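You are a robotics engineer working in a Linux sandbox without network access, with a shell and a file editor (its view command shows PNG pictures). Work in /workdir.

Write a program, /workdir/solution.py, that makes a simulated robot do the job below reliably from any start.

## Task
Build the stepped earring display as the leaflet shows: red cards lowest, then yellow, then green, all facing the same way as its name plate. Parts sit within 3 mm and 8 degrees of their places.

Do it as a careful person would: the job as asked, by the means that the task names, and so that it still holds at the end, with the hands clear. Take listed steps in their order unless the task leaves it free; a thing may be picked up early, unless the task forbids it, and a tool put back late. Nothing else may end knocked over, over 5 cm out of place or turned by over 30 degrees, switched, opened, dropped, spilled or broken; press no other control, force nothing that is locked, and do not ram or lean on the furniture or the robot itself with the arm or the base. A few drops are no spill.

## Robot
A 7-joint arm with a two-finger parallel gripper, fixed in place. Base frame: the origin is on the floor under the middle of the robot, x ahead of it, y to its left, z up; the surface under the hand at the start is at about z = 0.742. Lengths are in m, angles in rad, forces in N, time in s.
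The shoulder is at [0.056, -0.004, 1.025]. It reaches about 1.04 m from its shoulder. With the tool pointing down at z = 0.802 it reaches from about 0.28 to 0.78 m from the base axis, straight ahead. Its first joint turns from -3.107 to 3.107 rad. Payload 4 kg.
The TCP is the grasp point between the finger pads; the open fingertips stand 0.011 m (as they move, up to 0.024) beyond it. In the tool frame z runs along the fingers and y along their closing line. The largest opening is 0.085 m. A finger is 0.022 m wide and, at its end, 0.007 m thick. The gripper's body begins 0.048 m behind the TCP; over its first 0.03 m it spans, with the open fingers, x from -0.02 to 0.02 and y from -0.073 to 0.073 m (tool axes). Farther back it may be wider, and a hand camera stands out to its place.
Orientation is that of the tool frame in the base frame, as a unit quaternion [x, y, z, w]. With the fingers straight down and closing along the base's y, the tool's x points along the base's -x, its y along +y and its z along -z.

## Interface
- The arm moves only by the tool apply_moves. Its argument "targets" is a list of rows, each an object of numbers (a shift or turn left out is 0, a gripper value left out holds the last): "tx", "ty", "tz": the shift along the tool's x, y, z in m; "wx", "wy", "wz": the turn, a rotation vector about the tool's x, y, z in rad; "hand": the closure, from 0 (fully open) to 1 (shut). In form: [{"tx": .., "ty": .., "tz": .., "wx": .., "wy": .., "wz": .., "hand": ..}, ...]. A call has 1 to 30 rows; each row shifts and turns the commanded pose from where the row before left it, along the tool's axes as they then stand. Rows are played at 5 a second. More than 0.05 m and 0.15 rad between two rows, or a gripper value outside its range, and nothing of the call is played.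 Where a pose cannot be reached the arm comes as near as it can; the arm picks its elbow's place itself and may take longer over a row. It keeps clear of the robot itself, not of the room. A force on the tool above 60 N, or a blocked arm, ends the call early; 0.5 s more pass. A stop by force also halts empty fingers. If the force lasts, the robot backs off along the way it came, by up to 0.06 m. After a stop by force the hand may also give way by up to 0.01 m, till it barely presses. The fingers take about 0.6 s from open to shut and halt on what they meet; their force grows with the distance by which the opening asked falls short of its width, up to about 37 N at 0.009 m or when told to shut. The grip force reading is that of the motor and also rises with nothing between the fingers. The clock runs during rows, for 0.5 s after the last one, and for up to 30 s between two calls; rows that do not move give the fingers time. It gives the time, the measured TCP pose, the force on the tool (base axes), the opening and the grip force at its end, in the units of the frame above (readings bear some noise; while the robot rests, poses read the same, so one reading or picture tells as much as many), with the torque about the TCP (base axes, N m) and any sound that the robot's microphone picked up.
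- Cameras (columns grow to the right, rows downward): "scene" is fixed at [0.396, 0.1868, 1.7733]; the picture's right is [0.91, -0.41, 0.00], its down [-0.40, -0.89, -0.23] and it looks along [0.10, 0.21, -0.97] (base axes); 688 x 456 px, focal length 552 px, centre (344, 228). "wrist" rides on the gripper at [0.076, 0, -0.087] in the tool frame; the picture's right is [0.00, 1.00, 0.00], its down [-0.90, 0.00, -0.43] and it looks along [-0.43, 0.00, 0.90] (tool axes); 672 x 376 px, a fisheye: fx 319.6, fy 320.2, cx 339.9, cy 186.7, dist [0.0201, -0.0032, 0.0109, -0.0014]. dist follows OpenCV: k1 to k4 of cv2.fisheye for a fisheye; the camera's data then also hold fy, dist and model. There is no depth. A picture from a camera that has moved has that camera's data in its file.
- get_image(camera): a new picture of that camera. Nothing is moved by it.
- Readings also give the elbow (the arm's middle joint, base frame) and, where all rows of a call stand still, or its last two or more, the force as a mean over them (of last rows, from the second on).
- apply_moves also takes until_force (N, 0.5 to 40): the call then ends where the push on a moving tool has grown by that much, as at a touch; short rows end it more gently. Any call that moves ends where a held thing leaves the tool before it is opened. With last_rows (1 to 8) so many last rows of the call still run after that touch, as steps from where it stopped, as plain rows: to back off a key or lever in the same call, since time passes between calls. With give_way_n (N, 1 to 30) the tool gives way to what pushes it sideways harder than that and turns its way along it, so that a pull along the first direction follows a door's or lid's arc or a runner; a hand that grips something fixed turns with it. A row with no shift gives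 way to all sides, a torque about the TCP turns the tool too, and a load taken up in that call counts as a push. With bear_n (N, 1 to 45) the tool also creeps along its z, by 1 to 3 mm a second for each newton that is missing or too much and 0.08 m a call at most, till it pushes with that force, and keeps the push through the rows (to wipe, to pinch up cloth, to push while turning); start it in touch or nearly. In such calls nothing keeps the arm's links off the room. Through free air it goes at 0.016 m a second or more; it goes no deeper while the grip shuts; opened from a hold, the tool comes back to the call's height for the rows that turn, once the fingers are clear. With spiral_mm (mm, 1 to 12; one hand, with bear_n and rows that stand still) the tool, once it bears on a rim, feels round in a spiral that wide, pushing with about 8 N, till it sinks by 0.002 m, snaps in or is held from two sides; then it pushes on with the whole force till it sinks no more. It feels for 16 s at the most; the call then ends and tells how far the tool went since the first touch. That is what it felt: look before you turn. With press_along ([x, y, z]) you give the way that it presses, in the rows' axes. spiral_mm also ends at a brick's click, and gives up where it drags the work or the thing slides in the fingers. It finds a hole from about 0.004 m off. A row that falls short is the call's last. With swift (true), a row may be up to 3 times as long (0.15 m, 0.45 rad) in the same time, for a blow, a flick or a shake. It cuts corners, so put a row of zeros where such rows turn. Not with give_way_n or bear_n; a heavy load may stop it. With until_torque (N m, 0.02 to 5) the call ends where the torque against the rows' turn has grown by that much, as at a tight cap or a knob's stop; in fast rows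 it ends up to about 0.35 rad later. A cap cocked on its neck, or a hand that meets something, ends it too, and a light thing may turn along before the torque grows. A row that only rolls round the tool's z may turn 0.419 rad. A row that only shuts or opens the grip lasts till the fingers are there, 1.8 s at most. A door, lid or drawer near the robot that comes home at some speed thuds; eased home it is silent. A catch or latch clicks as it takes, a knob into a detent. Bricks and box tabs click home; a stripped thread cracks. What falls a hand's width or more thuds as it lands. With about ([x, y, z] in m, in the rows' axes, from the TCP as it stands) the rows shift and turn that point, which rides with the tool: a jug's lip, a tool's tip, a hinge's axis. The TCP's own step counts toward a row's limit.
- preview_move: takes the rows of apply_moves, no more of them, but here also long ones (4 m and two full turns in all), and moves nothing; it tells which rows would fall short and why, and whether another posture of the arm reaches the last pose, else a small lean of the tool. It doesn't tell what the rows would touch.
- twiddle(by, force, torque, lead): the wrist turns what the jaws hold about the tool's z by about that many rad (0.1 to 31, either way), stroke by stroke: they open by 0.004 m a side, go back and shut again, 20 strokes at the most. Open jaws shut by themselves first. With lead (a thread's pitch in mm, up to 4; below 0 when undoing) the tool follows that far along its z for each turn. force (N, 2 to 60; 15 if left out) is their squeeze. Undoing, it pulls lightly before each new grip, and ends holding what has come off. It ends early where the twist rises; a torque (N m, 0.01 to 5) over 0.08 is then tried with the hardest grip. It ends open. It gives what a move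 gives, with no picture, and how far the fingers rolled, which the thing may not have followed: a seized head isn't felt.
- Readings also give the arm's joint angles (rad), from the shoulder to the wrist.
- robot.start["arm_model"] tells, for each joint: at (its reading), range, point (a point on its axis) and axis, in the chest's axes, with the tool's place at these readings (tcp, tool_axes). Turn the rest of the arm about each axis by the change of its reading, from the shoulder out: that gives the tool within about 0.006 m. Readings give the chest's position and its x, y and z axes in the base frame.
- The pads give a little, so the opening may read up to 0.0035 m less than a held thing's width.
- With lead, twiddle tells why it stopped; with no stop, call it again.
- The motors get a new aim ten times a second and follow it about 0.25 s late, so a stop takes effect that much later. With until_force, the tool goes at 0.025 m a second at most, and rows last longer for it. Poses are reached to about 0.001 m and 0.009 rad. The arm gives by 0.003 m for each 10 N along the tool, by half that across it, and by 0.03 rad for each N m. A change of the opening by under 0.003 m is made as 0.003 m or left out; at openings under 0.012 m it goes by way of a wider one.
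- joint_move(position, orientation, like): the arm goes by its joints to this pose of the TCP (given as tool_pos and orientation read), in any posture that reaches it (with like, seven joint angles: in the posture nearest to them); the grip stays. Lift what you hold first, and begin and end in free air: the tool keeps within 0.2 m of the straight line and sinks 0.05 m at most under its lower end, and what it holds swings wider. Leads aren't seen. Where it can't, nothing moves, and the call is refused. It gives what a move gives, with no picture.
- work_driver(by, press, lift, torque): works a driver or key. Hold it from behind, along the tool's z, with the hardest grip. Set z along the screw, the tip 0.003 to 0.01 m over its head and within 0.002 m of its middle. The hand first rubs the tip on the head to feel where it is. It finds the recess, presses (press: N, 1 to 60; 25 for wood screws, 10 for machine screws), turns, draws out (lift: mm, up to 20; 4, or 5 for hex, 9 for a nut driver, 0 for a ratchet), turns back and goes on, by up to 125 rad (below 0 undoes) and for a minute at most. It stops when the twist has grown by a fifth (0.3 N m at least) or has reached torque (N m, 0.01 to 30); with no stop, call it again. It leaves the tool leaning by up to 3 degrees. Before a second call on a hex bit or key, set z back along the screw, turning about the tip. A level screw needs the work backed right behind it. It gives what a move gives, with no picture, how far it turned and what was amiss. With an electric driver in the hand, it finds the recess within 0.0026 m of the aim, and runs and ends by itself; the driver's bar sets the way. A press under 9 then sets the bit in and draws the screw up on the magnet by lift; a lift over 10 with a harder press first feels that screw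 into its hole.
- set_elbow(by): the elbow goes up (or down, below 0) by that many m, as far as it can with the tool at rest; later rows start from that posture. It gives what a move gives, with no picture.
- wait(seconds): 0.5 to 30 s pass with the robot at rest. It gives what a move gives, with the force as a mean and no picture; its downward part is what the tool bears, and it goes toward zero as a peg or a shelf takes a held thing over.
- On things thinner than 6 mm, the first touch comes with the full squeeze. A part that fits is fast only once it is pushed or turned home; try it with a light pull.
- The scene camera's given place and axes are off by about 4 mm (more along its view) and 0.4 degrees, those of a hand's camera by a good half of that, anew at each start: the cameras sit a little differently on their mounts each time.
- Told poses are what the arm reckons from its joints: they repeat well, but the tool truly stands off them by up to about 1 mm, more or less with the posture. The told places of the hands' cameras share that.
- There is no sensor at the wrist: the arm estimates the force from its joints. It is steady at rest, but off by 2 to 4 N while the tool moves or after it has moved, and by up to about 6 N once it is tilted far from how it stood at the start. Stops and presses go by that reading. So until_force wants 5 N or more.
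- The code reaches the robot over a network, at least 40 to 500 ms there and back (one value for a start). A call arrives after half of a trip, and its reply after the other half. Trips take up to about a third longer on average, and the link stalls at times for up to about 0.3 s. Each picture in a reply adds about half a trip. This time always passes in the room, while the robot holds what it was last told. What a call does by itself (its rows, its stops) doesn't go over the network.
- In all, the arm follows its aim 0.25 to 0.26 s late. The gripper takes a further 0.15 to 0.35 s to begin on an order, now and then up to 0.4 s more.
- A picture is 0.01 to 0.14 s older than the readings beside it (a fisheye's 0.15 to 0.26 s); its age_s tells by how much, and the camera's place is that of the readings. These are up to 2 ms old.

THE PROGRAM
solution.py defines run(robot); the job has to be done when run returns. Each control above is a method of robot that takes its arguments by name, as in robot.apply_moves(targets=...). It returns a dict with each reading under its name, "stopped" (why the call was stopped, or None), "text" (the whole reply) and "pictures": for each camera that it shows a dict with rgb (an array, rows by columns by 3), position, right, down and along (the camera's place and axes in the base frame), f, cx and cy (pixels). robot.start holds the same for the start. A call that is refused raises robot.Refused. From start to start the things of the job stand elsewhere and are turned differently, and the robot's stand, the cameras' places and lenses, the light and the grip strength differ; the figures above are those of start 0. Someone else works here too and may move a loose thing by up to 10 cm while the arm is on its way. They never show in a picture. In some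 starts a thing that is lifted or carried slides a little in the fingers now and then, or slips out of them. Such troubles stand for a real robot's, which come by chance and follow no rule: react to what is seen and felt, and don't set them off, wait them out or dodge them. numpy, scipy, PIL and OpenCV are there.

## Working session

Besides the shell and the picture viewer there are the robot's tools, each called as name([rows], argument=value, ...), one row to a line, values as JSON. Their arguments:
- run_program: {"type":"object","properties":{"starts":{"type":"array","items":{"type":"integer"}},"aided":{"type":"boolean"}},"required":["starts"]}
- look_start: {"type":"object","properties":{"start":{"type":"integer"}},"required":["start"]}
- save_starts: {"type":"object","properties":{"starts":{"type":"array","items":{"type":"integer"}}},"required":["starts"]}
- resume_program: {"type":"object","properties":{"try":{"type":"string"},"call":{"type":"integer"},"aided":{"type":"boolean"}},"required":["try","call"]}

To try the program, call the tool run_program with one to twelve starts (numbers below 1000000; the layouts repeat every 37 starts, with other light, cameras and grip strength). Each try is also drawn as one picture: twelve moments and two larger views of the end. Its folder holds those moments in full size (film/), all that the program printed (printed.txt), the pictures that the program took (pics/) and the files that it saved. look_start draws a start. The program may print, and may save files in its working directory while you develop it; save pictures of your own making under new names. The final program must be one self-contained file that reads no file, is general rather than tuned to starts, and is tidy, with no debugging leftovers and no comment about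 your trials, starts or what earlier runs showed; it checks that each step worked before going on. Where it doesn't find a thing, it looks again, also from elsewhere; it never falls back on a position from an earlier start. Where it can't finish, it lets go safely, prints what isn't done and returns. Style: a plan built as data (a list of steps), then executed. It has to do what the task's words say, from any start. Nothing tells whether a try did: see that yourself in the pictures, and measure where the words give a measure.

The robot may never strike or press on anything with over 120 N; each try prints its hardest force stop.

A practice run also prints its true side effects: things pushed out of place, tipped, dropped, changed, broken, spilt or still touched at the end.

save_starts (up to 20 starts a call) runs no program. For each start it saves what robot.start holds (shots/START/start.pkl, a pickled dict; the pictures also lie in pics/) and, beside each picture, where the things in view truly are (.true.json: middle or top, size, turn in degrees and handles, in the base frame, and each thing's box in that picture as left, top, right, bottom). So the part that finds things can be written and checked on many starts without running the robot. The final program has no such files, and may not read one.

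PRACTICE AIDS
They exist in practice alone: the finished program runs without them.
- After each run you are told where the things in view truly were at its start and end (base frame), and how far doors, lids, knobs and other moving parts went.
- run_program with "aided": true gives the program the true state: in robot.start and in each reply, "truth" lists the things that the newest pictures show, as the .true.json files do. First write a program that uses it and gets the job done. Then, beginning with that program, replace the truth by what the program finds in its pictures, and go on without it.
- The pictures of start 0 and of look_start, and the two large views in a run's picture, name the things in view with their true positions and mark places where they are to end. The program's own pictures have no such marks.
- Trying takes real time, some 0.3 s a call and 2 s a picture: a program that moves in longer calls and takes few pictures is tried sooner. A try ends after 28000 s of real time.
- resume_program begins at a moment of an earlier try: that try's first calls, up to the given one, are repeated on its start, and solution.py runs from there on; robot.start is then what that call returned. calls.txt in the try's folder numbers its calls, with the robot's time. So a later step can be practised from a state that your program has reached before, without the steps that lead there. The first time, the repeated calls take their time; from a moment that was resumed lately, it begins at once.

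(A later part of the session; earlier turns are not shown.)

```bash
cd /workdir && cat src/30_vision.py src/40_search.py
```

```text
# ---------------------------------------------------------------- pictures

def ramp(value, low, high):
    return np.clip((value - low) / (high - low), 0, 1)


def sample(image, pixels, how=cv2.INTER_LINEAR):
    """An image's values at an array of pixel places with two leading axes."""
    return cv2.remap(image, np.ascontiguousarray(pixels, np.float32), None, how, borderMode=cv2.BORDER_REPLICATE)


class View:
    """A picture with its camera. tool, opening and held tell what the hand hides in it."""

    def __init__(self, picture, mount, tool=None, opening=None, held=None):
        self.rgb = np.asarray(picture["rgb"], np.float32)
        axes = np.column_stack([picture[key] for key in ("right", "down", "along")])
        self.told = pose(picture["position"], Rotation.from_matrix(axes).as_matrix())
        self.pose = self.told @ mount
        self.focal = np.array([picture["f"], picture.get("fy", picture["f"])])
        self.centre = np.array([picture["cx"], picture["cy"]]) - 0.5
        self.fisheye = picture.get("dist")
        self.tool, self.opening, self.held = tool, opening, held

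    @property
    def eye(self):
        return self.pose[:3, 3]

    def project(self, points):
        q = (points - self.eye) @ self.pose[:3, :3]
        if self.fisheye is None:
            return q[..., :2] / np.maximum(q[..., 2:], 1e-3) * self.focal + self.centre
        radius = np.hypot(q[..., 0], q[..., 1]) + 1e-12
        angle = np.arctan2(radius, q[..., 2])
        bent = angle * np.polyval([*self.fisheye[::-1], 1], np.minimum(angle, 1.5) ** 2)
        return q[..., :2] * (bent / radius)[..., None] * self.focal + self.centre

    def sees(self, points, others=(), owner=None):
        """Which points lie in the picture and are hidden neither by the hand nor by a part."""
        pixels = self.project(points)
        seen = ((pixels > 4) & (pixels < np.array(self.rgb.shape[1::-1]) - 5)).all(1)
        if self.fisheye is not None:
            seen &= np.linalg.norm(pixels - self.centre, axis=1) < 335
        if self.tool is not None:
            back = inverse(self.tool)
            near = np.flatnonzero(seen & (pixels[:, 1] > self.centre[1]))
            eye, local = apply(back, self.eye), apply(back, points[near])
            for box in finger_boxes(self.opening):
                seen[near] &= ~box.hides(eye, local, 0.001 if owner is self.held is not None else 0.002)
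        for part in [*others, self.held]:
            if part is not None and part is not owner:
                seen &= ~part.hides(self.eye, points, 0.0008)
        if owner is not None:
            seen &= ~owner.hides(self.eye, points, -0.0009)
        return seen

    @cached_property
    def grain(self):
        """The direction of the edges as a doubled angle, with a length that grows with contrast."""
        smooth = cv2.GaussianBlur(self.rgb, (0, 0), 0.8)
        gx, gy = (cv2.Sobel(smooth, cv2.CV_32F, *order, scale=1 / 8) for order in ((1, 0), (0, 1)))
        power = (gx * gx + gy * gy).sum(2) + (2.5 + 0.02 * smooth.mean(2)) ** 2
        return np.dstack([(gx * gx - gy * gy).sum(2) / power, 2 * (gx * gy).sum(2) / power])

    @cached_property
    def paint(self):
        """For each kind of surface, how much each pixel looks like it, from 0 to 1."""
        smooth = cv2.GaussianBlur(self.rgb, (0, 0), 0.7)
        hue, saturation, value = cv2.split(cv2.cvtColor(smooth, cv2.COLOR_RGB2HSV))
        red, green, blue = cv2.split(smooth + 4)
        kernel = np.ones((15, 15), np.uint8)

        def tint(middle, spread, least):
            away = np.abs((hue - middle + 180) % 360 - 180)
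            return ramp(away, spread + 8, spread) * ramp(saturation, least, least + 0.15) * ramp(value, 15, 30)

        wood = ramp(red / green, 1.03, 1.15)
        return {"red": tint(3, 17, 0.3), "yellow": tint(48, 12, 0.42), "green": tint(113, 33, 0.15),
                "wood": wood, "walnut": wood * ramp(green / np.median(green), 1.0, 0.7),
                "ridge": ramp(blue / cv2.morphologyEx(blue, cv2.MORPH_OPEN, kernel[:11, :11]), 1.05, 1.4),
                "groove": ramp(green / cv2.morphologyEx(green, cv2.MORPH_CLOSE, kernel), 0.8, 0.5),
                "glint": ramp(green / cv2.morphologyEx(green, cv2.MORPH_OPEN, kernel), 1.2, 1.8)
                * ramp(green / blue, 1.4, 1.9)}

    def like(self, colour, tolerance, darkest):
        """How near each pixel is to a colour in any shade down to darkest times as bright, from 0 to 1."""
        red, green, blue = cv2.split(np.log((cv2.GaussianBlur(self.rgb, (0, 0), 1.2) + 4) / np.float32(colour + 4)))
        away = np.hypot(red - green, 0.7 * (blue - green))
        return ramp(away, 1.3 * tolerance, 0.7 * tolerance) * ramp(np.exp(green), 0.7 * darkest, 1.3 * darkest)


# ---------------------------------------------------------------- measuring

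Outline = namedtuple("Outline", "points pixels normals dark")

# How far a fit may shift a part along, and turn it about, its own x, y and z.
SLIDING = (0.02, 0.02, 0.0003, 1e-4, 1e-4, 0.2)
LEVEL = (0.02, 0.02, 0.002, 1e-4, 1e-4, 0.2)
LEANING = (0.005, 0.005, 0.0003, 0.1, 1e-4, 0.05)
FLOATING = (0.02, 0.02, 0.02, 1e-4, 1e-4, 0.2)
FREE = (0.01, 0.01, 0.01, 0.1, 0.1, 0.1)
IN_HAND = (0.0002, 0.0001, 0.0001, 0.001, 0.001, 0.001)
IN_SEAT = (0.001, 0.001, 0.0001, 1e-4, 1e-4, 0.005)
IN_SLOT = (0.0007, 0.0003, 0.0003, 0.03, 0.001, 0.005)


def outline(view, parts, others=()):
    """The edges of some parts as this picture should show them."""
    rows = []
    for part in parts:
        edges = part.edges(view.eye)
        edges = edges[np.abs((unit(edges[:, :3] - view.eye) * edges[:, 3:6]).sum(1)) < 0.98]
        near = [other for other in {*parts, *others} if distance(other.pose, part.pose) < 0.25]
        rows.append(edges[view.sees(edges[:, :3], near, part)])
    rows = np.vstack(rows)
    points = rows[:, :3]
    pixels = view.project(points)
    normals = unit(view.project(points + 1e-4 * rows[:, 3:6]) - pixels)[:, ::-1] * [1, -1]
    inward = view.project(points + 1e-4 * rows[:, 6:9]) - pixels
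    normals *= np.where((inward * normals).sum(1) < 0, -1, 1)[:, None]
    return Outline(points, pixels, normals, rows[:, 9])


def support(view, pixels, normals):
    """For rows of pixel places, how far the picture has an edge with that normal at each: -1 to 1."""
    doubled = np.column_stack([normals[:, 0] ** 2 - normals[:, 1] ** 2, 2 * normals.prod(1)])
    return (sample(view.grain, pixels) * doubled).sum(-1)


def agreement(views, parts, others=()):
    """How well the pictures bear out the parts' outline: about 0.1 where they are not there."""
    votes = [np.zeros(10)]
    for view in views:
        seen = outline(view, parts, others)
        if len(seen.points):
            votes.append(support(view, seen.pixels[None], seen.normals)[0])
    return float(np.concatenate(votes).mean())


def best_offset(view, seen, radius):
    """The shift in pixels at which an outline agrees best with the picture."""
    ticks = np.arange(-radius, radius + 1.0)
    offsets = np.stack(np.meshgrid(ticks, ticks), -1).reshape(-1, 2)
    some = slice(None, None, len(seen.points) // 300 + 1)
    score = support(view, seen.pixels[some] + offsets[:, None], seen.normals[some]).mean(1)
    return offsets[np.argmax(score - 0.04 * (offsets ** 2).sum(1) / radius ** 2)]


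def match(view, seen, window, offset):
    """How far along its normal the picture's edge lies from each sample, and how plain it is."""
    steps = np.arange(-window - 2, window + 2.1, 0.5)
    across = seen.pixels[:, None] + offset + steps[:, None] * seen.normals[:, None]
    along = 0.7 * (seen.normals[:, ::-1] * [1, -1])[:, None]
    profile = sum(sample(view.rgb, across + k * along, cv2.INTER_CUBIC) for k in (-1, 0, 1)) / 3
    slope = 2 * ndimage.gaussian_filter1d(profile, 1.3, axis=1, order=1)
    strength = np.where(seen.dark[:, None] > 0, np.maximum(-slope.sum(2) / 1.7, 0), np.linalg.norm(slope, axis=2))
    before, here, after, steps = strength[:, :-2], strength[:, 1:-1], strength[:, 2:], steps[1:-1]
    merit = ((here >= before) & (here > after) & (np.abs(steps) <= window)) * np.sqrt(here)
    rows, best = np.arange(len(here)), (merit * np.exp(-(steps / window) ** 2)).argmax(1)
    before, here, after = before[rows, best], here[rows, best], after[rows, best]
    fine = np.clip(0.25 * (before - after) / np.minimum(before - 2 * here + after, -1e-6), -0.5, 0.5)
    return steps[best] + fine, ramp(here, 3, 13) * (merit[rows, best] > 0)


def fit(views, groups, freedom, others=(), radius=5, calibrate=False):
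    """Moves each rigid group of parts until its outline lies on the edges in the pictures.

    radius is how many pixels the outlines may be off at first. With calibrate, the camera's
    seat on the hand is fitted too and the views are corrected by it.
    """
    everything = [*others, *itertools.chain(*groups)]
    spread = np.concatenate([np.tile(freedom, len(groups)), np.tile([2e-4] * 3 + [3e-4] * 3, len(views)),
                             np.repeat([0.004, 0.008] if calibrate else [1e-7, 1e-7], 3)])
    total = np.zeros(len(spread))
    starts = [view.pose for view in views]
    for reach, window in ((radius, 3), (radius // 2, 3), (0, 3), (0, 2), (0, 1.5), (0, 1.5)):
        normal, right = np.diag(spread ** -2.0), -total / spread ** 2
        for (v, view), (g, group) in itertools.product(enumerate(views), enumerate(groups)):
            seen = outline(view, group, everything)
            if len(seen.points) < 8:
                continue
            offset = best_offset(view, seen, reach) if reach else np.zeros(2)
            miss, weight = match(view, seen, window, offset)
            weight = weight / (1 + (4 * miss / window) ** 2) / 0.5 ** 2
            slope = np.column_stack([((view.project(seen.points + 1e-5 * axis) - seen.pixels) * seen.normals).sum(1)
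                                     for axis in AXES]) / 1e-5
            own, camera = group[0].pose[:3, :3], view.pose[:3, :3]
            twist, swing = (np.cross(seen.points - centre, slope) for centre in (group[0].pose[:3, 3], view.eye))
            jacobian = np.hstack([slope @ own, twist @ own, -slope, -swing, -slope @ camera, -swing @ camera])
            blocks = (g, len(groups) + v, len(groups) + len(views))
            columns = np.concatenate([np.arange(6) + 6 * block for block in blocks])
            normal[np.ix_(columns, columns)] += jacobian.T @ (jacobian * weight[:, None])
            right[columns] += jacobian.T @ (weight * (miss + seen.normals @ offset))
        change = np.linalg.solve(normal, right)
        total += change
        for group, twist in zip(groups, change.reshape(-1, 2, 3)):
            carry(group, group[0].pose @ pose(*twist))
        mount = pose(*total[-6:].reshape(2, 3))
        for view, start, twist in zip(views, starts, total.reshape(-1, 2, 3)[len(groups):]):
            view.pose = moved(start, *twist) @ mount
    for view, start in zip(views, starts):
        view.pose = start @ mount


def fit_in_slot(views, card, others):
    """Fits a card that is thought to be upright but may lean either way in its slot."""
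    def leaning(angle):
        return Part(card.kind, leant(card.pose, angle, SLOT_DEPTH / 2), slotted=True)

    card.pose = max(map(leaning, np.linspace(-0.12, 0.12, 13)), key=lambda part: agreement(views, [part], others)).pose
    fit(views, [[card]], IN_SLOT, others, radius=0)


def fit_standing(views, part, others):
    """Fits a part that stands on the table, or a card in its holder."""
    fit(views, [[part]], SLIDING, others, radius=4)
    if part.slotted and 0.15 < agreement(views, [part], others) < 0.55:
        fit(views, [[part]], LEANING, others, radius=2)


def carry(group, goal):
    """Puts a group's first part at goal; the others ride along."""
    motion = goal @ inverse(group[0].pose)
    for part in group:
        part.pose = motion @ part.pose


# ---------------------------------------------------------------- searching

CELL = 0.002


def spots(xs, ys):
    return np.array(list(itertools.product(xs, ys)), float)


def ring(radius):
    return circle(np.zeros(3), radius, 0.01)[:, :2]


def probes(family):
    """What a standing part looks like from above: rows of surface, height, places and weight."""
    if family == "base":
        xs, ys = np.linspace(-0.118, 0.118, 12), np.linspace(-0.073, 0.073, 8)
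        around = np.vstack([spots(xs, (-0.09, 0.09)), spots((-0.135, 0.135), ys)])
        within = np.vstack([spots(xs, ys[[0, 3, 4, -1]]), spots(xs[[0, -1]], ys)])
        return [("walnut", BOARD, within, 0.6), ("walnut", BOARD, around, -0.6),
                ("glint", BOARD + 0.011, spots((-PIN_X, PIN_X), (-ROW_PITCH, 0, ROW_PITCH)), 0.6),
                ("glint", BOARD + 0.011, within, -0.6)]
    if family == "rail":
        xs = [-PIN_X, PIN_X, *(k * SLOT_PITCH + d for k in (-1, 0, 1) for d in np.linspace(-0.019, 0.019, 4))]
        return [("groove", BOARD, spots(xs, [0]), 1.2), ("groove", BOARD, spots(xs, (-0.009, 0.009)), -0.7),
                ("groove", BOARD, spots((-0.093, -0.031, 0.031, 0.093), [0]), -0.5),
                ("wood", BOARD, spots(xs, (-0.008, 0.008)), 0.2)]
    if family == "post":
        return [("yellow", height, ring(radius), weight)
                for height in (0.008, 0.024) for radius, weight in ((0.005, 0.5), (0.024, -0.5))]
    top, xs = SLOT_FLOOR + CARD_HEIGHT, np.linspace(-0.02, 0.02, 9)
    return [("ridge", top, spots(xs, [0]), 1.3), ("ridge", top, spots(xs, (-0.006, 0.006)), -1.0),
            ("ridge", top, spots((-0.028, 0.028), [0]), -0.3)]


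class Chart:
    """Pictures laid over one another on level planes above a square of the table."""

    def __init__(self, views, middle, half):
        self.views, self.corner = views, middle - [half, half, 0]
        ticks = np.arange(0, 2 * half, CELL)
        self.grid = self.corner + np.stack([*np.meshgrid(ticks, ticks), np.zeros((len(ticks),) * 2)], -1)
        self.layers = {}

    def places(self, view, height):
        """Where each cell lies in a picture, and whether it shows there."""
        points = self.grid + height * UP
        coarse = points[::3, ::3]
        seen = view.sees(coarse.reshape(-1, 3)).reshape(coarse.shape[:2])
        return view.project(points), seen.repeat(3, 0).repeat(3, 1)[:len(points), :len(points)]

    def layer(self, surface, height):
        if (surface, height) not in self.layers:
            total, count = 0, 0.3
            for view in self.views:
                pixels, seen = self.places(view, height)
                total, count = total + seen * sample(view.paint[surface], pixels), count + seen
            self.layers[surface, height] = cv2.GaussianBlur((total / count).astype(np.float32), (0, 0), 0.8)
        return self.layers[surface, height]

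    def guesses(self, family, count):
        """The likeliest poses of a standing part of this family, the best first."""
        turns = {"post": 1, "card": 24}.get(family, 90)
        best, best_angle = np.full(self.grid.shape[:2], -np.inf), np.zeros(self.grid.shape[:2])
        rows = probes(family)
        half = int(max(np.linalg.norm(row[2], axis=1).max() for row in rows) / CELL) + 2
        for angle in np.arange(turns) * np.pi / turns:
            kernels = {}
            for surface, height, places, weight in rows:
                kernel = kernels.setdefault((surface, height), np.zeros((2 * half + 1,) * 2, np.float32))
                cells = np.rint(places @ turn(z=angle)[:2, :2].T / CELL).astype(int) + half
                np.add.at(kernel, (cells[:, 1], cells[:, 0]), weight / len(places))
            score = sum(cv2.filter2D(self.layer(*key), -1, kernel, borderType=cv2.BORDER_CONSTANT)
                        for key, kernel in kernels.items())
            best_angle[score > best] = angle
            best = np.maximum(best, score)
        peaks = np.argwhere((best == ndimage.maximum_filter(best, 11)) & (best > 0.1))
        peaks = sorted(map(tuple, peaks), key=lambda cell: -best[cell])[:count]
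        self.debug = [best[cell] for cell in peaks]  # DEBUG
        return [pose(self.grid[cell], (0, 0, best_angle[cell])) for cell in peaks]

    def search(self, family, count, known):
        """The standing parts of a family, other than the known ones, that the pictures bear out."""
        found = []
        for guess in self.guesses(family, count):
            if any(part.shape.family == family and distance(part.pose, guess) < 0.012 for part in known):
                continue
            if family == "card":
                part = Part("red card", raised(guess, SLOT_FLOOR), slotted=True)
                fit_standing(self.views, part, known)
                found.append(max((Part(f"{colour} card", part.pose @ turn(z=angle), slotted=True)
                                  for colour in COLOURS for angle in (0, np.pi)),
                                 key=lambda card: colouring(self.views, card, known)))
            else:
                for kind in (kind for kind in SHAPES if SHAPES[kind].family == family):
                    found.append(Part(kind, guess))
                    fit_standing(self.views, found[-1], known)
        kept = []
        for part in sorted(found, key=lambda part: -agreement(self.views, [part], known)):
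            others = known + kept
            if all(other.gap([part.middle]) > 0.005 for other in others) and is_there(self.views, part, others):
                kept.append(part)
        return kept


def filled(corners, shape):
    """A mask of the convex hull of some places, given as column and row."""
    mask = np.zeros(shape, np.uint8)
    if len(corners):
        cv2.fillConvexPoly(mask, cv2.convexHull(np.rint(corners).astype(np.int32)), 1)
    return mask > 0


class Tabletop:
    """The table's colour, where it ends, and where things stand on it that are not parts of the display."""

    def __init__(self, chart, known):
        self.corner, self.spots = chart.corner, chart.grid[::8, ::8].reshape(-1, 3)
        around = apply(known[0].pose, list(itertools.product(np.linspace(-0.16, 0.16, 40), (-0.095, 0.095), [0])))
        self.colour = np.median(np.vstack([sample(view.rgb, view.project(around)[None])[0, view.sees(around, known)]
                                           for view in chart.views]), axis=0)
        bare = np.zeros(chart.grid.shape[:2], bool)
        votes = np.zeros(bare.shape)
        for view in chart.views:
            pixels, seen = chart.places(view, 0)
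            alike = ndimage.binary_opening(sample(view.like(self.colour, 0.08, 0.3), pixels) > 0.5, iterations=2)
            bare |= seen & alike
            votes += seen * (alike - 0.5)
        labels = ndimage.label(ndimage.binary_opening(votes > 0, iterations=3))[0]
        largest = np.bincount(labels.ravel(), minlength=2)[1:].argmax() + 1
        top = filled(np.argwhere(labels == largest)[:, ::-1], bare.shape)
        covered = top & ~bare
        for part in known:
            if not part.slotted:
                covered &= ~filled((part.skin - self.corner)[:, :2] / CELL, bare.shape)
        covered = ndimage.binary_fill_holes(ndimage.binary_opening(covered, np.ones((7, 7))))
        covered = ndimage.binary_propagation(ndimage.binary_erosion(covered, iterations=12), mask=covered)
        self.from_things = ndimage.distance_transform_edt(~covered) - ndimage.distance_transform_edt(covered)
        self.from_edge = ndimage.distance_transform_edt(top) - ndimage.distance_transform_edt(~top)

    def read(self, field, points):
        cells = (np.asarray(points) - self.corner)[:, 1::-1] / CELL
        return CELL * ndimage.map_coordinates(field, cells.T, order=1, mode="nearest")

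    def room(self, points):
        """How far points lie from the other things; below 0 over them."""
        return self.read(self.from_things, points)

    def inland(self, points):
        return self.read(self.from_edge, points)


def colouring(views, part, others):
    """How far a part has its own colour in the pictures, up to 1."""
    def share(surface, *axes):
        points = apply(part.pose, list(itertools.product(*axes)))
        votes = [sample(view.paint[surface], view.project(points)[None])[0, view.sees(points, set(others) - {part})]
                 for view in views]
        return float(np.concatenate([[0], *votes]).mean())

    if part.shape.family == "post":
        return share("yellow", [0], [0], np.linspace(0.1, 0.9, 9) * part.shape.height)
    if part.shape.family != "card":
        return share("wood", np.linspace(-0.09, 0.09, 9), (-0.008, 0.008), [BOARD])
    colour = part.kind.split()[0]
    views = [view for view in views if unit(part.middle - view.eye) @ part.pose[:3, 1] > 0.2]
    return (share(colour, np.linspace(-0.019, 0.019, 9), [0], CARD_HEIGHT - np.array([0.004, 0.008, 0.013]))
            - share(colour, (-0.018, 0, 0.018), [0], (0.022, 0.029, 0.036)))


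def is_there(views, part, others):
    """Whether both outline and colour speak for a part."""
    least = {"base": 0.4, "rail": 0.68, "post": 0.48, "card": 0.42}[part.shape.family]
    return agreement(views, [part], others) > least and colouring(views, part, others) > 0.4


def plate_contrast(views, base):
    """How much paler the middle of the base's front is than its ends, beside the name plate."""
    ratios = []
    for view in views:
        if unit(apply(base, (0, -0.08, 0)) - view.eye) @ base[:3, 1] > 0.15:
            xs = np.linspace(-0.122, 0.122, 62)
            points = apply(base, [(x, -0.08, BOARD / 2) for x in xs])
            seen, green = view.sees(points), sample(view.rgb, view.project(points)[None])[0, :, 1] + 5
            plate, ends = green[seen & (np.abs(xs) < 0.09)], green[seen & (np.abs(xs) > 0.108)]
            if len(plate) > 15 and len(ends) > 2:
                ratios.append(np.percentile(plate, 60) / np.median(ends))
    return float(np.median(ratios)) if ratios else 0.0
```

```bash
cd /workdir && cat src/45_fallen.py src/50_arm.py src/60_bench.py
```

```text
# ---------------------------------------------------------------- finding a part that has fallen

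VOXEL = 0.004
CARD_STOCK = np.array([1.2, 1.0, 0.96])     # a card's colour as a multiple of the table's


def paints_of(view, kind, table_colour, others):
    """How much each pixel looks like the body and like the top of a part, leaving out known parts."""
    family = SHAPES[kind].family
    if family == "post":
        paints = np.dstack([view.paint["yellow"]] * 2)
    else:
        stock = view.like(table_colour * CARD_STOCK, 0.15, 0.6)
        stock *= 0.4 + 0.6 * ramp(view.rgb[..., 1] / table_colour[1], 0.6, 1.5)
        paints = np.dstack([stock, np.maximum(stock, view.paint[kind.split()[0]])])
        paints *= 1 - view.like(table_colour, 0.08, 0.3)[..., None]
    paints = cv2.morphologyEx(paints.astype(np.float32), cv2.MORPH_CLOSE, np.ones((5, 5), np.uint8))
    for part in others:
        if part.shape.family == family:
            paints[filled(view.project(part.skin), paints.shape[:2])] = 0.1
    return cv2.GaussianBlur(paints, (0, 0), 1.2)


def cloud(views, paints, cells, others):
    """For each cell in space, the mean paints of the pictures that it shows in."""
    votes = np.array([sample(paint, view.project(cells.reshape(len(cells), -1, 3))).reshape(-1, 2)
                      for view, paint in zip(views, paints)])
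    likely = np.flatnonzero(votes[..., 1].sum(0) > 1.0)
    seen = np.array([view.sees(cells.reshape(-1, 3)[likely], others) for view in views])[..., None]
    field = np.zeros(votes.shape[1:])
    field[likely] = (votes[:, likely] * seen).sum(0) / (seen.sum(0) + 1.5)
    return field.T.reshape(2, *cells.shape[:3])


def feelers(kind):
    """Rows of points round a part's middle, the paint that is asked for there, and its weight."""
    half = SHAPES[kind].height / 2
    if SHAPES[kind].family == "post":
        body = [(*place, z) for place in ring(0.006)[::3] for z in np.linspace(0.003 - half, half - 0.003, 5)]
        top = [(0, 0, half + z) for z in (0.004, 0.008, 0.011)]
        beside = [(*place, z) for place in ring(0.019)[::2] for z in (0.004 - half, 0, half - 0.004, half + 0.006)]
    else:
        xs = np.linspace(-0.018, 0.018, 4)
        body = list(itertools.product(xs, [0], np.linspace(-0.026, 0.01, 4)))
        top = list(itertools.product(xs, [0], (0.018, 0.026)))
        beside = [*itertools.product((-0.028, 0.028), [0], np.linspace(-0.026, 0.026, 4)),
                  *itertools.product(xs, [0], (-0.036, 0.036)),
                  *itertools.product((-0.018, 0.018), (-0.012, 0.012), (-0.026, 0.01))]
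    return [(np.array(body), 0, 0.75), (np.array(top), 1, 0.25), (np.array(beside), 0, -0.7)]


def rough_poses(fields, corner, kind):
    """Poses in which a part fills one of the dense places of a cloud, by a random search."""
    random, rows = np.random.default_rng(0), feelers(kind)
    dense = ndimage.gaussian_filter(fields[0] ** 2, 2)
    peaks = np.argwhere((dense == ndimage.maximum_filter(dense, 13)) & (dense > 0.005))
    for peak in sorted(peaks, key=lambda cell: -dense[tuple(cell)])[:5]:
        turns = Rotation.from_quat(random.normal(size=(300, 4))).as_matrix()
        middles, best = np.tile(peak * VOXEL, (len(turns), 1)), np.full(len(turns), -np.inf)
        for scale in np.geomspace(1, 0.06, 150):
            new_turns = Rotation.from_rotvec(random.normal(0, 0.35 * scale, middles.shape)).as_matrix() @ turns
            new_middles = middles + random.normal(0, 0.009 * scale, middles.shape)
            score = 0
            for points, paint, weight in rows:
                cells = (new_turns @ points.T + new_middles[..., None]).transpose(1, 0, 2) / VOXEL
                score += weight * ndimage.map_coordinates(fields[paint], cells, order=1).mean(1)
            better = score > best
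            turns[better], middles[better], best[better] = new_turns[better], new_middles[better], score[better]
        kept = []
        for i in np.argsort(-best):
            if len(kept) < 6 and all(turns[i, :, 2] @ T[:3, 2] < 0.9 for T in kept):
                kept.append(pose(corner + middles[i], turns[i]) @ shift(z=-SHAPES[kind].height / 2))
        yield from kept


def turned_over(part):
    """A part as it lies, and turned by half a turn about its x, its y and its z."""
    half = shift(z=part.shape.height / 2)
    return [Part(part.kind, part.pose @ half @ pose(rotation=spin) @ inverse(half))
            for spin in (np.zeros(3), *np.pi * AXES)]


def by_band(views, card, others):
    """The card turned so that its band is where the pictures show one, else with its back to them."""
    def likelihood(card):
        facing = np.mean([unit(card.middle - view.eye) @ card.pose[:3, 1] for view in views])
        return colouring(views, card, others) - 0.15 * facing

    return max(turned_over(card), key=likelihood)


def find_fallen(views, kind, near, table_colour, others):
    """A post or a card that lies in any pose near a point on the table, or None."""
    def merit(part):
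        return agreement(views, [part], others) - 30 * max(0.0, near[2] - 0.002 - part.skin[:, 2].min())

    corner = near - [0.16, 0.16, VOXEL]
    cells = corner + VOXEL * np.stack(np.indices((80, 80, 42)), -1)
    fields = cloud(views, [paints_of(view, kind, table_colour, others) for view in views], cells, others)
    found = [Part(kind, guess) for guess in rough_poses(fields, corner, kind)]
    for count in (len(found), 8, 4):
        found = [by_band(views, part, others) if part.shape.family == "card" else part for part in found[:count]]
        for part in found:
            fit(views, [[part]], FREE, others, radius=4)
        found.sort(key=merit, reverse=True)
    print("  fallen", *["%.2f z%.0f %s|" % (merit(p), 1000 * (p.middle[2] - near[2]), p.pose[2, :3].round(1)) for p in found[:3]])  # DEBUG
    return found[0] if found and merit(found[0]) > 0.45 else None


# ---------------------------------------------------------------- the arm

def tool_pose(point, camera_side, lean=(0, 0, 0)):
    """Fingers down with the camera toward the heading camera_side, then turned by lean."""
    return moved(pose(point, (0, 0, camera_side)) @ turn(x=np.pi), spin=lean)


class Arm:
    """Moves the tool to poses given in the robot's frame."""

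    def __init__(self, robot):
        self.robot, self.reading = robot, robot.start
        self.aim = self.tool
        model = robot.start["arm_model"]
        joints = np.array(model["point"])
        self.shoulder = np.array([*joints[0, :2], joints[1, 2]]) + robot.start["chest position"]
        self.upper, self.fore, self.hand = np.linalg.norm(np.diff([*joints[1::2], model["tcp"]], axis=0), axis=1)
        self.span = self.upper + self.fore - 0.004

    @property
    def tool(self):
        return pose(self.reading["tool_pos"], Rotation.from_quat(self.reading["orientation"]).as_matrix())

    @property
    def opening(self):
        return self.reading["opening"]

    def bearing(self, point):
        return float(np.arctan2(point[1] - self.shoulder[1], point[0] - self.shoulder[0]))

    def outward(self, point):
        return unit((point - self.shoulder) * [1, 1, 0])

    def wrist(self, T):
        """The wrist's centre as seen from the shoulder."""
        return T[:3, 3] - self.hand * T[:3, 2] - self.shoulder

    def posture(self, T):
        """The joint angles for a tool pose with the elbow up, or None where it is out of reach."""
        wrist = self.wrist(T)
        length = np.linalg.norm(wrist)
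        if not 0.26 < length <= self.span:
            return None
        side = unit(np.cross(UP, wrist))
        lift = np.arccos((self.upper ** 2 + length ** 2 - self.fore ** 2) / (2 * self.upper * length))
        upper = np.cos(lift) * unit(wrist) + np.sin(lift) * np.cross(unit(wrist), side)
        fore = unit(wrist - self.upper * upper)
        hinge = unit(np.cross(fore, T[:3, 2]))
        return np.array([np.arctan2(wrist[1], wrist[0]), np.arctan2(np.cross(UP, upper) @ side, upper[2]), 0,
                         np.arccos(upper @ fore), np.arctan2(np.cross(hinge, side) @ fore, hinge @ side),
                         np.arccos(fore @ T[:3, 2]), np.arctan2(hinge @ T[:3, 0], -hinge @ T[:3, 1])])

    def strain(self, T):
        """0 for an easy pose, more near the arm's limits, infinite beyond them."""
        q = self.posture(T)
        if q is None or q[1] < 0.2 or abs(q[4]) > 1.5 or not 0.25 < q[5] < 2.0 or abs(q[6]) > 2.8:
            return np.inf
        return 4 * max(0.0, 0.5 - q[3]) + 4 * max(0.0, 0.6 - q[5]) + 2 * max(0.0, abs(q[6]) - 2.3)

    def within_reach(self, T):
        """The pose, shifted toward or away from the robot where the arm would be stretched or folded."""
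        wrist = self.wrist(T)
        elbow = self.upper * np.array([np.sin(0.22), np.cos(0.22)])
        nearest = elbow[0] + np.sqrt(max(self.fore ** 2 - (elbow[1] - wrist[2]) ** 2, 0.03))
        farthest = np.sqrt(max((self.span - 0.0005) ** 2 - wrist[2] ** 2, 0.2))
        radius = np.hypot(*wrist[:2])
        return moved(T, (np.clip(radius, nearest, farthest) - radius) * unit(wrist * [1, 1, 0]))

    def arc(self, start, goal):
        """Poses from start to goal round the robot, rolling the way that the wrist allows."""
        def polar(T):
            bearing = self.bearing(T[:3, 3])
            lean = unit(np.cross(-UP, T[:3, 2])) * np.arccos(np.clip(-T[2, 2], -1, 1))
            roll = wrap(heading(moved(T, spin=-lean)) - bearing)
            radius = np.hypot(*(T[:2, 3] - self.shoulder[:2]))
            return np.array([bearing, radius, T[2, 3], roll, *apply(turn(z=-bearing), lean)])

        a, b = polar(start), polar(goal)
        count = int(max(distance(start, goal) / 0.03, np.abs(b - a).max() / 0.11)) + 1
        path = []
        for bearing, radius, z, roll, *lean in np.linspace(a, b, count + 1)[1:]:
            around = pose((*self.shoulder[:2], 0), (0, 0, bearing))
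            path.append(around @ tool_pose((radius, 0, z), roll, lean))
        return path

    def play(self, rows, **options):
        """One call of apply_moves. Tells whether it was stopped."""
        self.reading = self.robot.apply_moves(targets=rows, **options)
        if self.reading["stopped"]:
            self.aim = self.tool
            if "left the tool" in self.reading["stopped"]:
                raise Dropped("the part has slipped out of the fingers")
        return bool(self.reading["stopped"])

    def follow(self, path, step=0.04, rest=0, opening=None, touch=None):
        """Plays a list of poses. Tells whether it ended at a touch."""
        rows, at = [], self.aim
        for goal in path:
            by, spin = difference(goal, at)
            count = int(max(np.linalg.norm(by) / step, np.linalg.norm(spin) / 0.145)) + 1
            for _ in range(count):
                values = np.concatenate([by @ at[:3, :3], spin @ at[:3, :3]]) / count
                rows.append(dict(zip(("tx", "ty", "tz", "wx", "wy", "wz"), map(float, values))))
                at = moved(at, by / count, spin / count)
        rows += [{"tx": 0.0} for _ in range(rest)]
        if opening is not None:
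            rows[0]["hand"] = float(np.clip(1 - opening / WIDEST, 0, 1))
        options = {} if touch is None else {"until_force": touch}
        for first in range(0, len(rows), 30):
            if self.play(rows[first:first + 30], **options):
                if touch is None:
                    raise Trouble(f"the arm was stopped ({self.reading['stopped']})")
                return True
        miss, twist = difference(self.tool, at)
        if np.linalg.norm(miss) > 0.012 or np.linalg.norm(twist) > 0.05:
            self.aim = self.tool
            raise Trouble("the arm fell short of its goal")
        self.aim = moved(at, miss / 2, twist * (np.linalg.norm(twist) > 0.012))
        return False

    def go(self, goal, **how):
        return self.follow([goal], **how)

    def shift_by(self, by, **how):
        return self.go(moved(self.aim, by), **how)

    def set_opening(self, opening):
        self.follow([], rest=3, opening=opening)

    def feel_in(self, direction):
        """Bears on a rim and feels round in a spiral until the held part sinks in."""
        self.play([{"tx": 0.0}] * 3, bear_n=8, spiral_mm=4, press_along=(direction @ self.tool[:3, :3]).tolist())
        print("  SPIRAL", self.reading["stopped"], self.reading.get("the tool went since the first touch"))  # DEBUG
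        self.aim = self.tool

    def unfold(self, goal):
        """Goes to a pose in free air by the joints, ending with the elbow up."""
        self.reading = self.robot.joint_move(
            position=goal[:3, 3].tolist(), orientation=Rotation.from_matrix(goal[:3, :3]).as_quat().tolist(),
            like=self.posture(goal).tolist())
        self.aim = self.tool


# ---------------------------------------------------------------- looking round

TABLE = 0.742             # about; the true height is measured

# Camera place, point looked at and roll of the hand. Places are counted from the base on the
# table: to the right, away from the robot and up.
GLANCE = (((-0.1, -0.05, 0.37), (-0.12, 0, 0), 0.8), ((0, 0, 0.37), (0, 0, 0), 0.0),
          ((0.1, -0.05, 0.37), (0.12, 0, 0), -0.8))
PLATE_SIGHTS = (((0.06, -0.27, 0.27), (0, -0.08, 0), -1.6), ((-0.06, -0.27, 0.27), (0, -0.08, 0), 1.6))
CLOSE_UP = (((0.1, -0.12, 0.31), (0.02, 0, 0.04), -1.2), ((0, -0.02, 0.32), (0, 0, 0.04), 0.0),
            ((-0.1, -0.12, 0.31), (-0.02, 0, 0.04), 1.2))
OVERVIEW = (((0.26, -0.32, 0.28), (0.24, -0.10, 0), -2.2), ((0.25, -0.08, 0.36), (0.27, -0.06, 0), -1.2),
            ((0.12, -0.10, 0.33), (0.02, -0.08, 0), -1.6), ((0.00, 0.00, 0.36), (0.00, -0.08, 0), 0.0),
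            ((-0.12, -0.10, 0.33), (-0.02, -0.08, 0), 1.6), ((-0.25, -0.14, 0.34), (-0.27, -0.08, 0), 1.2),
            ((-0.30, -0.40, 0.27), (-0.26, -0.14, 0), 1.9), ((-0.12, -0.30, 0.26), (-0.14, -0.10, 0), 2.4))


class Bench:
    """What stands on the table, and the looking that keeps this up to date."""

    def __init__(self, robot):
        self.robot, self.arm = robot, Arm(robot)
        self.mount = np.eye(4)
        self.camera = inverse(self.arm.tool) @ View(robot.start["pictures"]["wrist"], self.mount).told
        self.table = TABLE
        self.built, self.loose = [], []     # the display so far, its base first; the other parts
        self.top = None
        self.held = None                    # the part in the fingers, in the tool's frame

    def snap(self):
        picture = self.robot.get_image(camera="wrist")["pictures"]["wrist"]
        held = self.held and Part(self.held.kind, self.arm.tool @ self.held.pose)
        return View(picture, self.mount, self.arm.tool, self.arm.opening, held)

    def frame_at(self, point):
        """Axes on the table under a point: x to the robot's right, y away from it."""
        return pose((*point[:2], self.table), (0, 0, self.arm.bearing(point) - np.pi / 2))

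    def viewpoint(self, eye, target, roll):
        """A tool pose in reach that shows target, clear of the fingers, from about eye."""
        for ease in np.linspace(0, 1, 21):
            sight = unit(target - eye)
            lean = unit(np.cross(-UP, sight)) * np.arccos(-sight[2])
            T = tool_pose(eye, self.arm.bearing(eye) + roll * (1 - ease / 2), lean)
            T = T @ turn(y=0.25) @ shift(*-self.camera[:3, 3])
            if self.arm.strain(T) < 1:
                return T
            eye = eye + 0.02 * self.arm.outward(eye) * np.sign(0.55 - np.linalg.norm(self.arm.wrist(T)))
        raise Trouble("a place cannot be looked at")

    def look(self, frame, sights):
        """Pictures from high above the table, one for each row of eye, target and roll."""
        views = []
        for eye, target, roll in sights:
            goal = self.viewpoint(apply(frame, eye), apply(frame, target), roll)
            self.arm.follow([self.arm.within_reach(T) for T in self.arm.arc(self.arm.aim, goal)], rest=2)
            views.append(self.snap())
        return views

    @property
    def base(self):
        return self.built[0]

    def others(self, *parts):
        return [part for part in self.built + self.loose if part not in parts]

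    def find_base(self):
        """Looks for the base, first where the scene camera points and then to both sides."""
        scene = self.robot.start["pictures"]["scene"]
        eye, along = np.array(scene["position"]), np.array(scene["along"])
        ahead = 0.55 * self.arm.outward(eye + along * (TABLE - eye[2]) / along[2])
        frames = [self.frame_at(self.arm.shoulder + apply(turn(z=swing), ahead)) for swing in (0, -0.7, 0.7, -1.4)]
        self.arm.unfold(self.viewpoint(*apply(frames[0], GLANCE[0][:2]), GLANCE[0][2]))
        for frame in frames:
            views = self.look(frame, GLANCE)
            for guess in Chart(views, frame[:3, 3], 0.4).guesses("base", 2):
                base = Part("base", guess)
                fit(views, [[base]], FLOATING, radius=8, calibrate=True)
                if is_there(views, base, []):
                    return base, views
                for view in views:
                    view.pose = view.told
        raise Trouble("the base is not found")

    def survey(self):
        """Finds every part, and with them the table's height and how the camera sits on the hand."""
        base, views = self.find_base()
        self.mount, self.table = inverse(views[0].told) @ views[0].pose, base.pose[2, 3]
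        frame = self.frame_at(base.middle)
        views += self.look(frame, OVERVIEW)
        fit(views, [[base]], FLOATING, calibrate=True)
        self.built, self.table = [base], base.pose[2, 3]
        self.loose = self.chart(views).search("rail", 6, self.built)
        fit(views, [[part] for part in self.others()], FLOATING, radius=2, calibrate=True)
        self.mount, self.table = inverse(views[0].told) @ views[0].pose, base.pose[2, 3]
        self.take_stock(views)
        self.face_base(views)

    def missing(self):
        """The kinds of which not all parts are accounted for."""
        kinds = [part.kind for part in [*self.others(), self.held] if part]
        return [kind for kind, count in KIT.items() if kinds.count(kind) < count]

    def take_stock(self, views):
        """Checks that the known parts are still there and searches for the others."""
        for part in list(self.loose):
            if part.slotted:
                fit_in_slot(views, part, self.others(part))
            fit_standing(views, part, self.others(part))
            if not is_there(views, part, self.others(part)):
                self.loose.remove(part)
        chart = self.chart(views)
        for family, count in (("rail", 6), ("post", 10), ("card", 18), ("rail", 12), ("post", 20), ("card", 45)):
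            if any(SHAPES[kind].family == family for kind in self.missing()):
                for part in chart.search(family, count, self.others()):
                    if part.kind in self.missing():
                        self.loose.append(part)
        self.top = Tabletop(chart, self.others())
        print("  stock", len(self.loose), "RESCUE missing" * bool(self.missing()), self.missing())  # DEBUG

    def find_display(self, views):
        """Finds the display again, also where it has been moved."""
        here = self.base.pose

        def found_near(guess):
            carry(self.built, guess @ turn(z=np.pi * (guess[:3, 0] @ here[:3, 0] < 0)))
            fit(views, [self.built], LEVEL, radius=8)
            return agreement(views, self.built) > 0.45

        if not found_near(here) and not any(map(found_near, Chart(views, here[:3, 3], 0.3).guesses("base", 5))):
            carry(self.built, here)
            raise Trouble("the display is not found")

    def look_again(self, attempt):
        """Looks the whole table over, from other places at each attempt."""
        aside = turn(z=2.4 * attempt) @ shift(x=0.03) @ turn(z=-2.4 * attempt)
        views = self.look(self.frame_at(self.base.middle) @ aside, OVERVIEW)
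        self.find_display(views)
        return views

    def chart(self, views):
        return Chart(views, apply(self.frame_at(self.base.middle), (0, -0.08, 0)), 0.5)

    def face_base(self, views):
        """Turns the base's frame so that its front is the side with the name plate.

        Only the near side shows; where that is plain wood, the plate is on the far one.
        """
        near, far = sorted((self.base.pose @ turn(z=angle) for angle in (0, np.pi)),
                           key=lambda T: -T[:3, 1] @ self.arm.outward(T[:3, 3]))
        contrast = plate_contrast(views, near)
        if contrast < 1.5:
            contrast = plate_contrast(self.look(self.frame_at(self.base.middle), PLATE_SIGHTS), near) or contrast
        print("plate", plate_contrast(views, near), contrast)  # DEBUG
        if not contrast:
            raise Trouble("the sides of the base cannot be seen")
        self.base.pose = near if contrast > 1.27 else far
```

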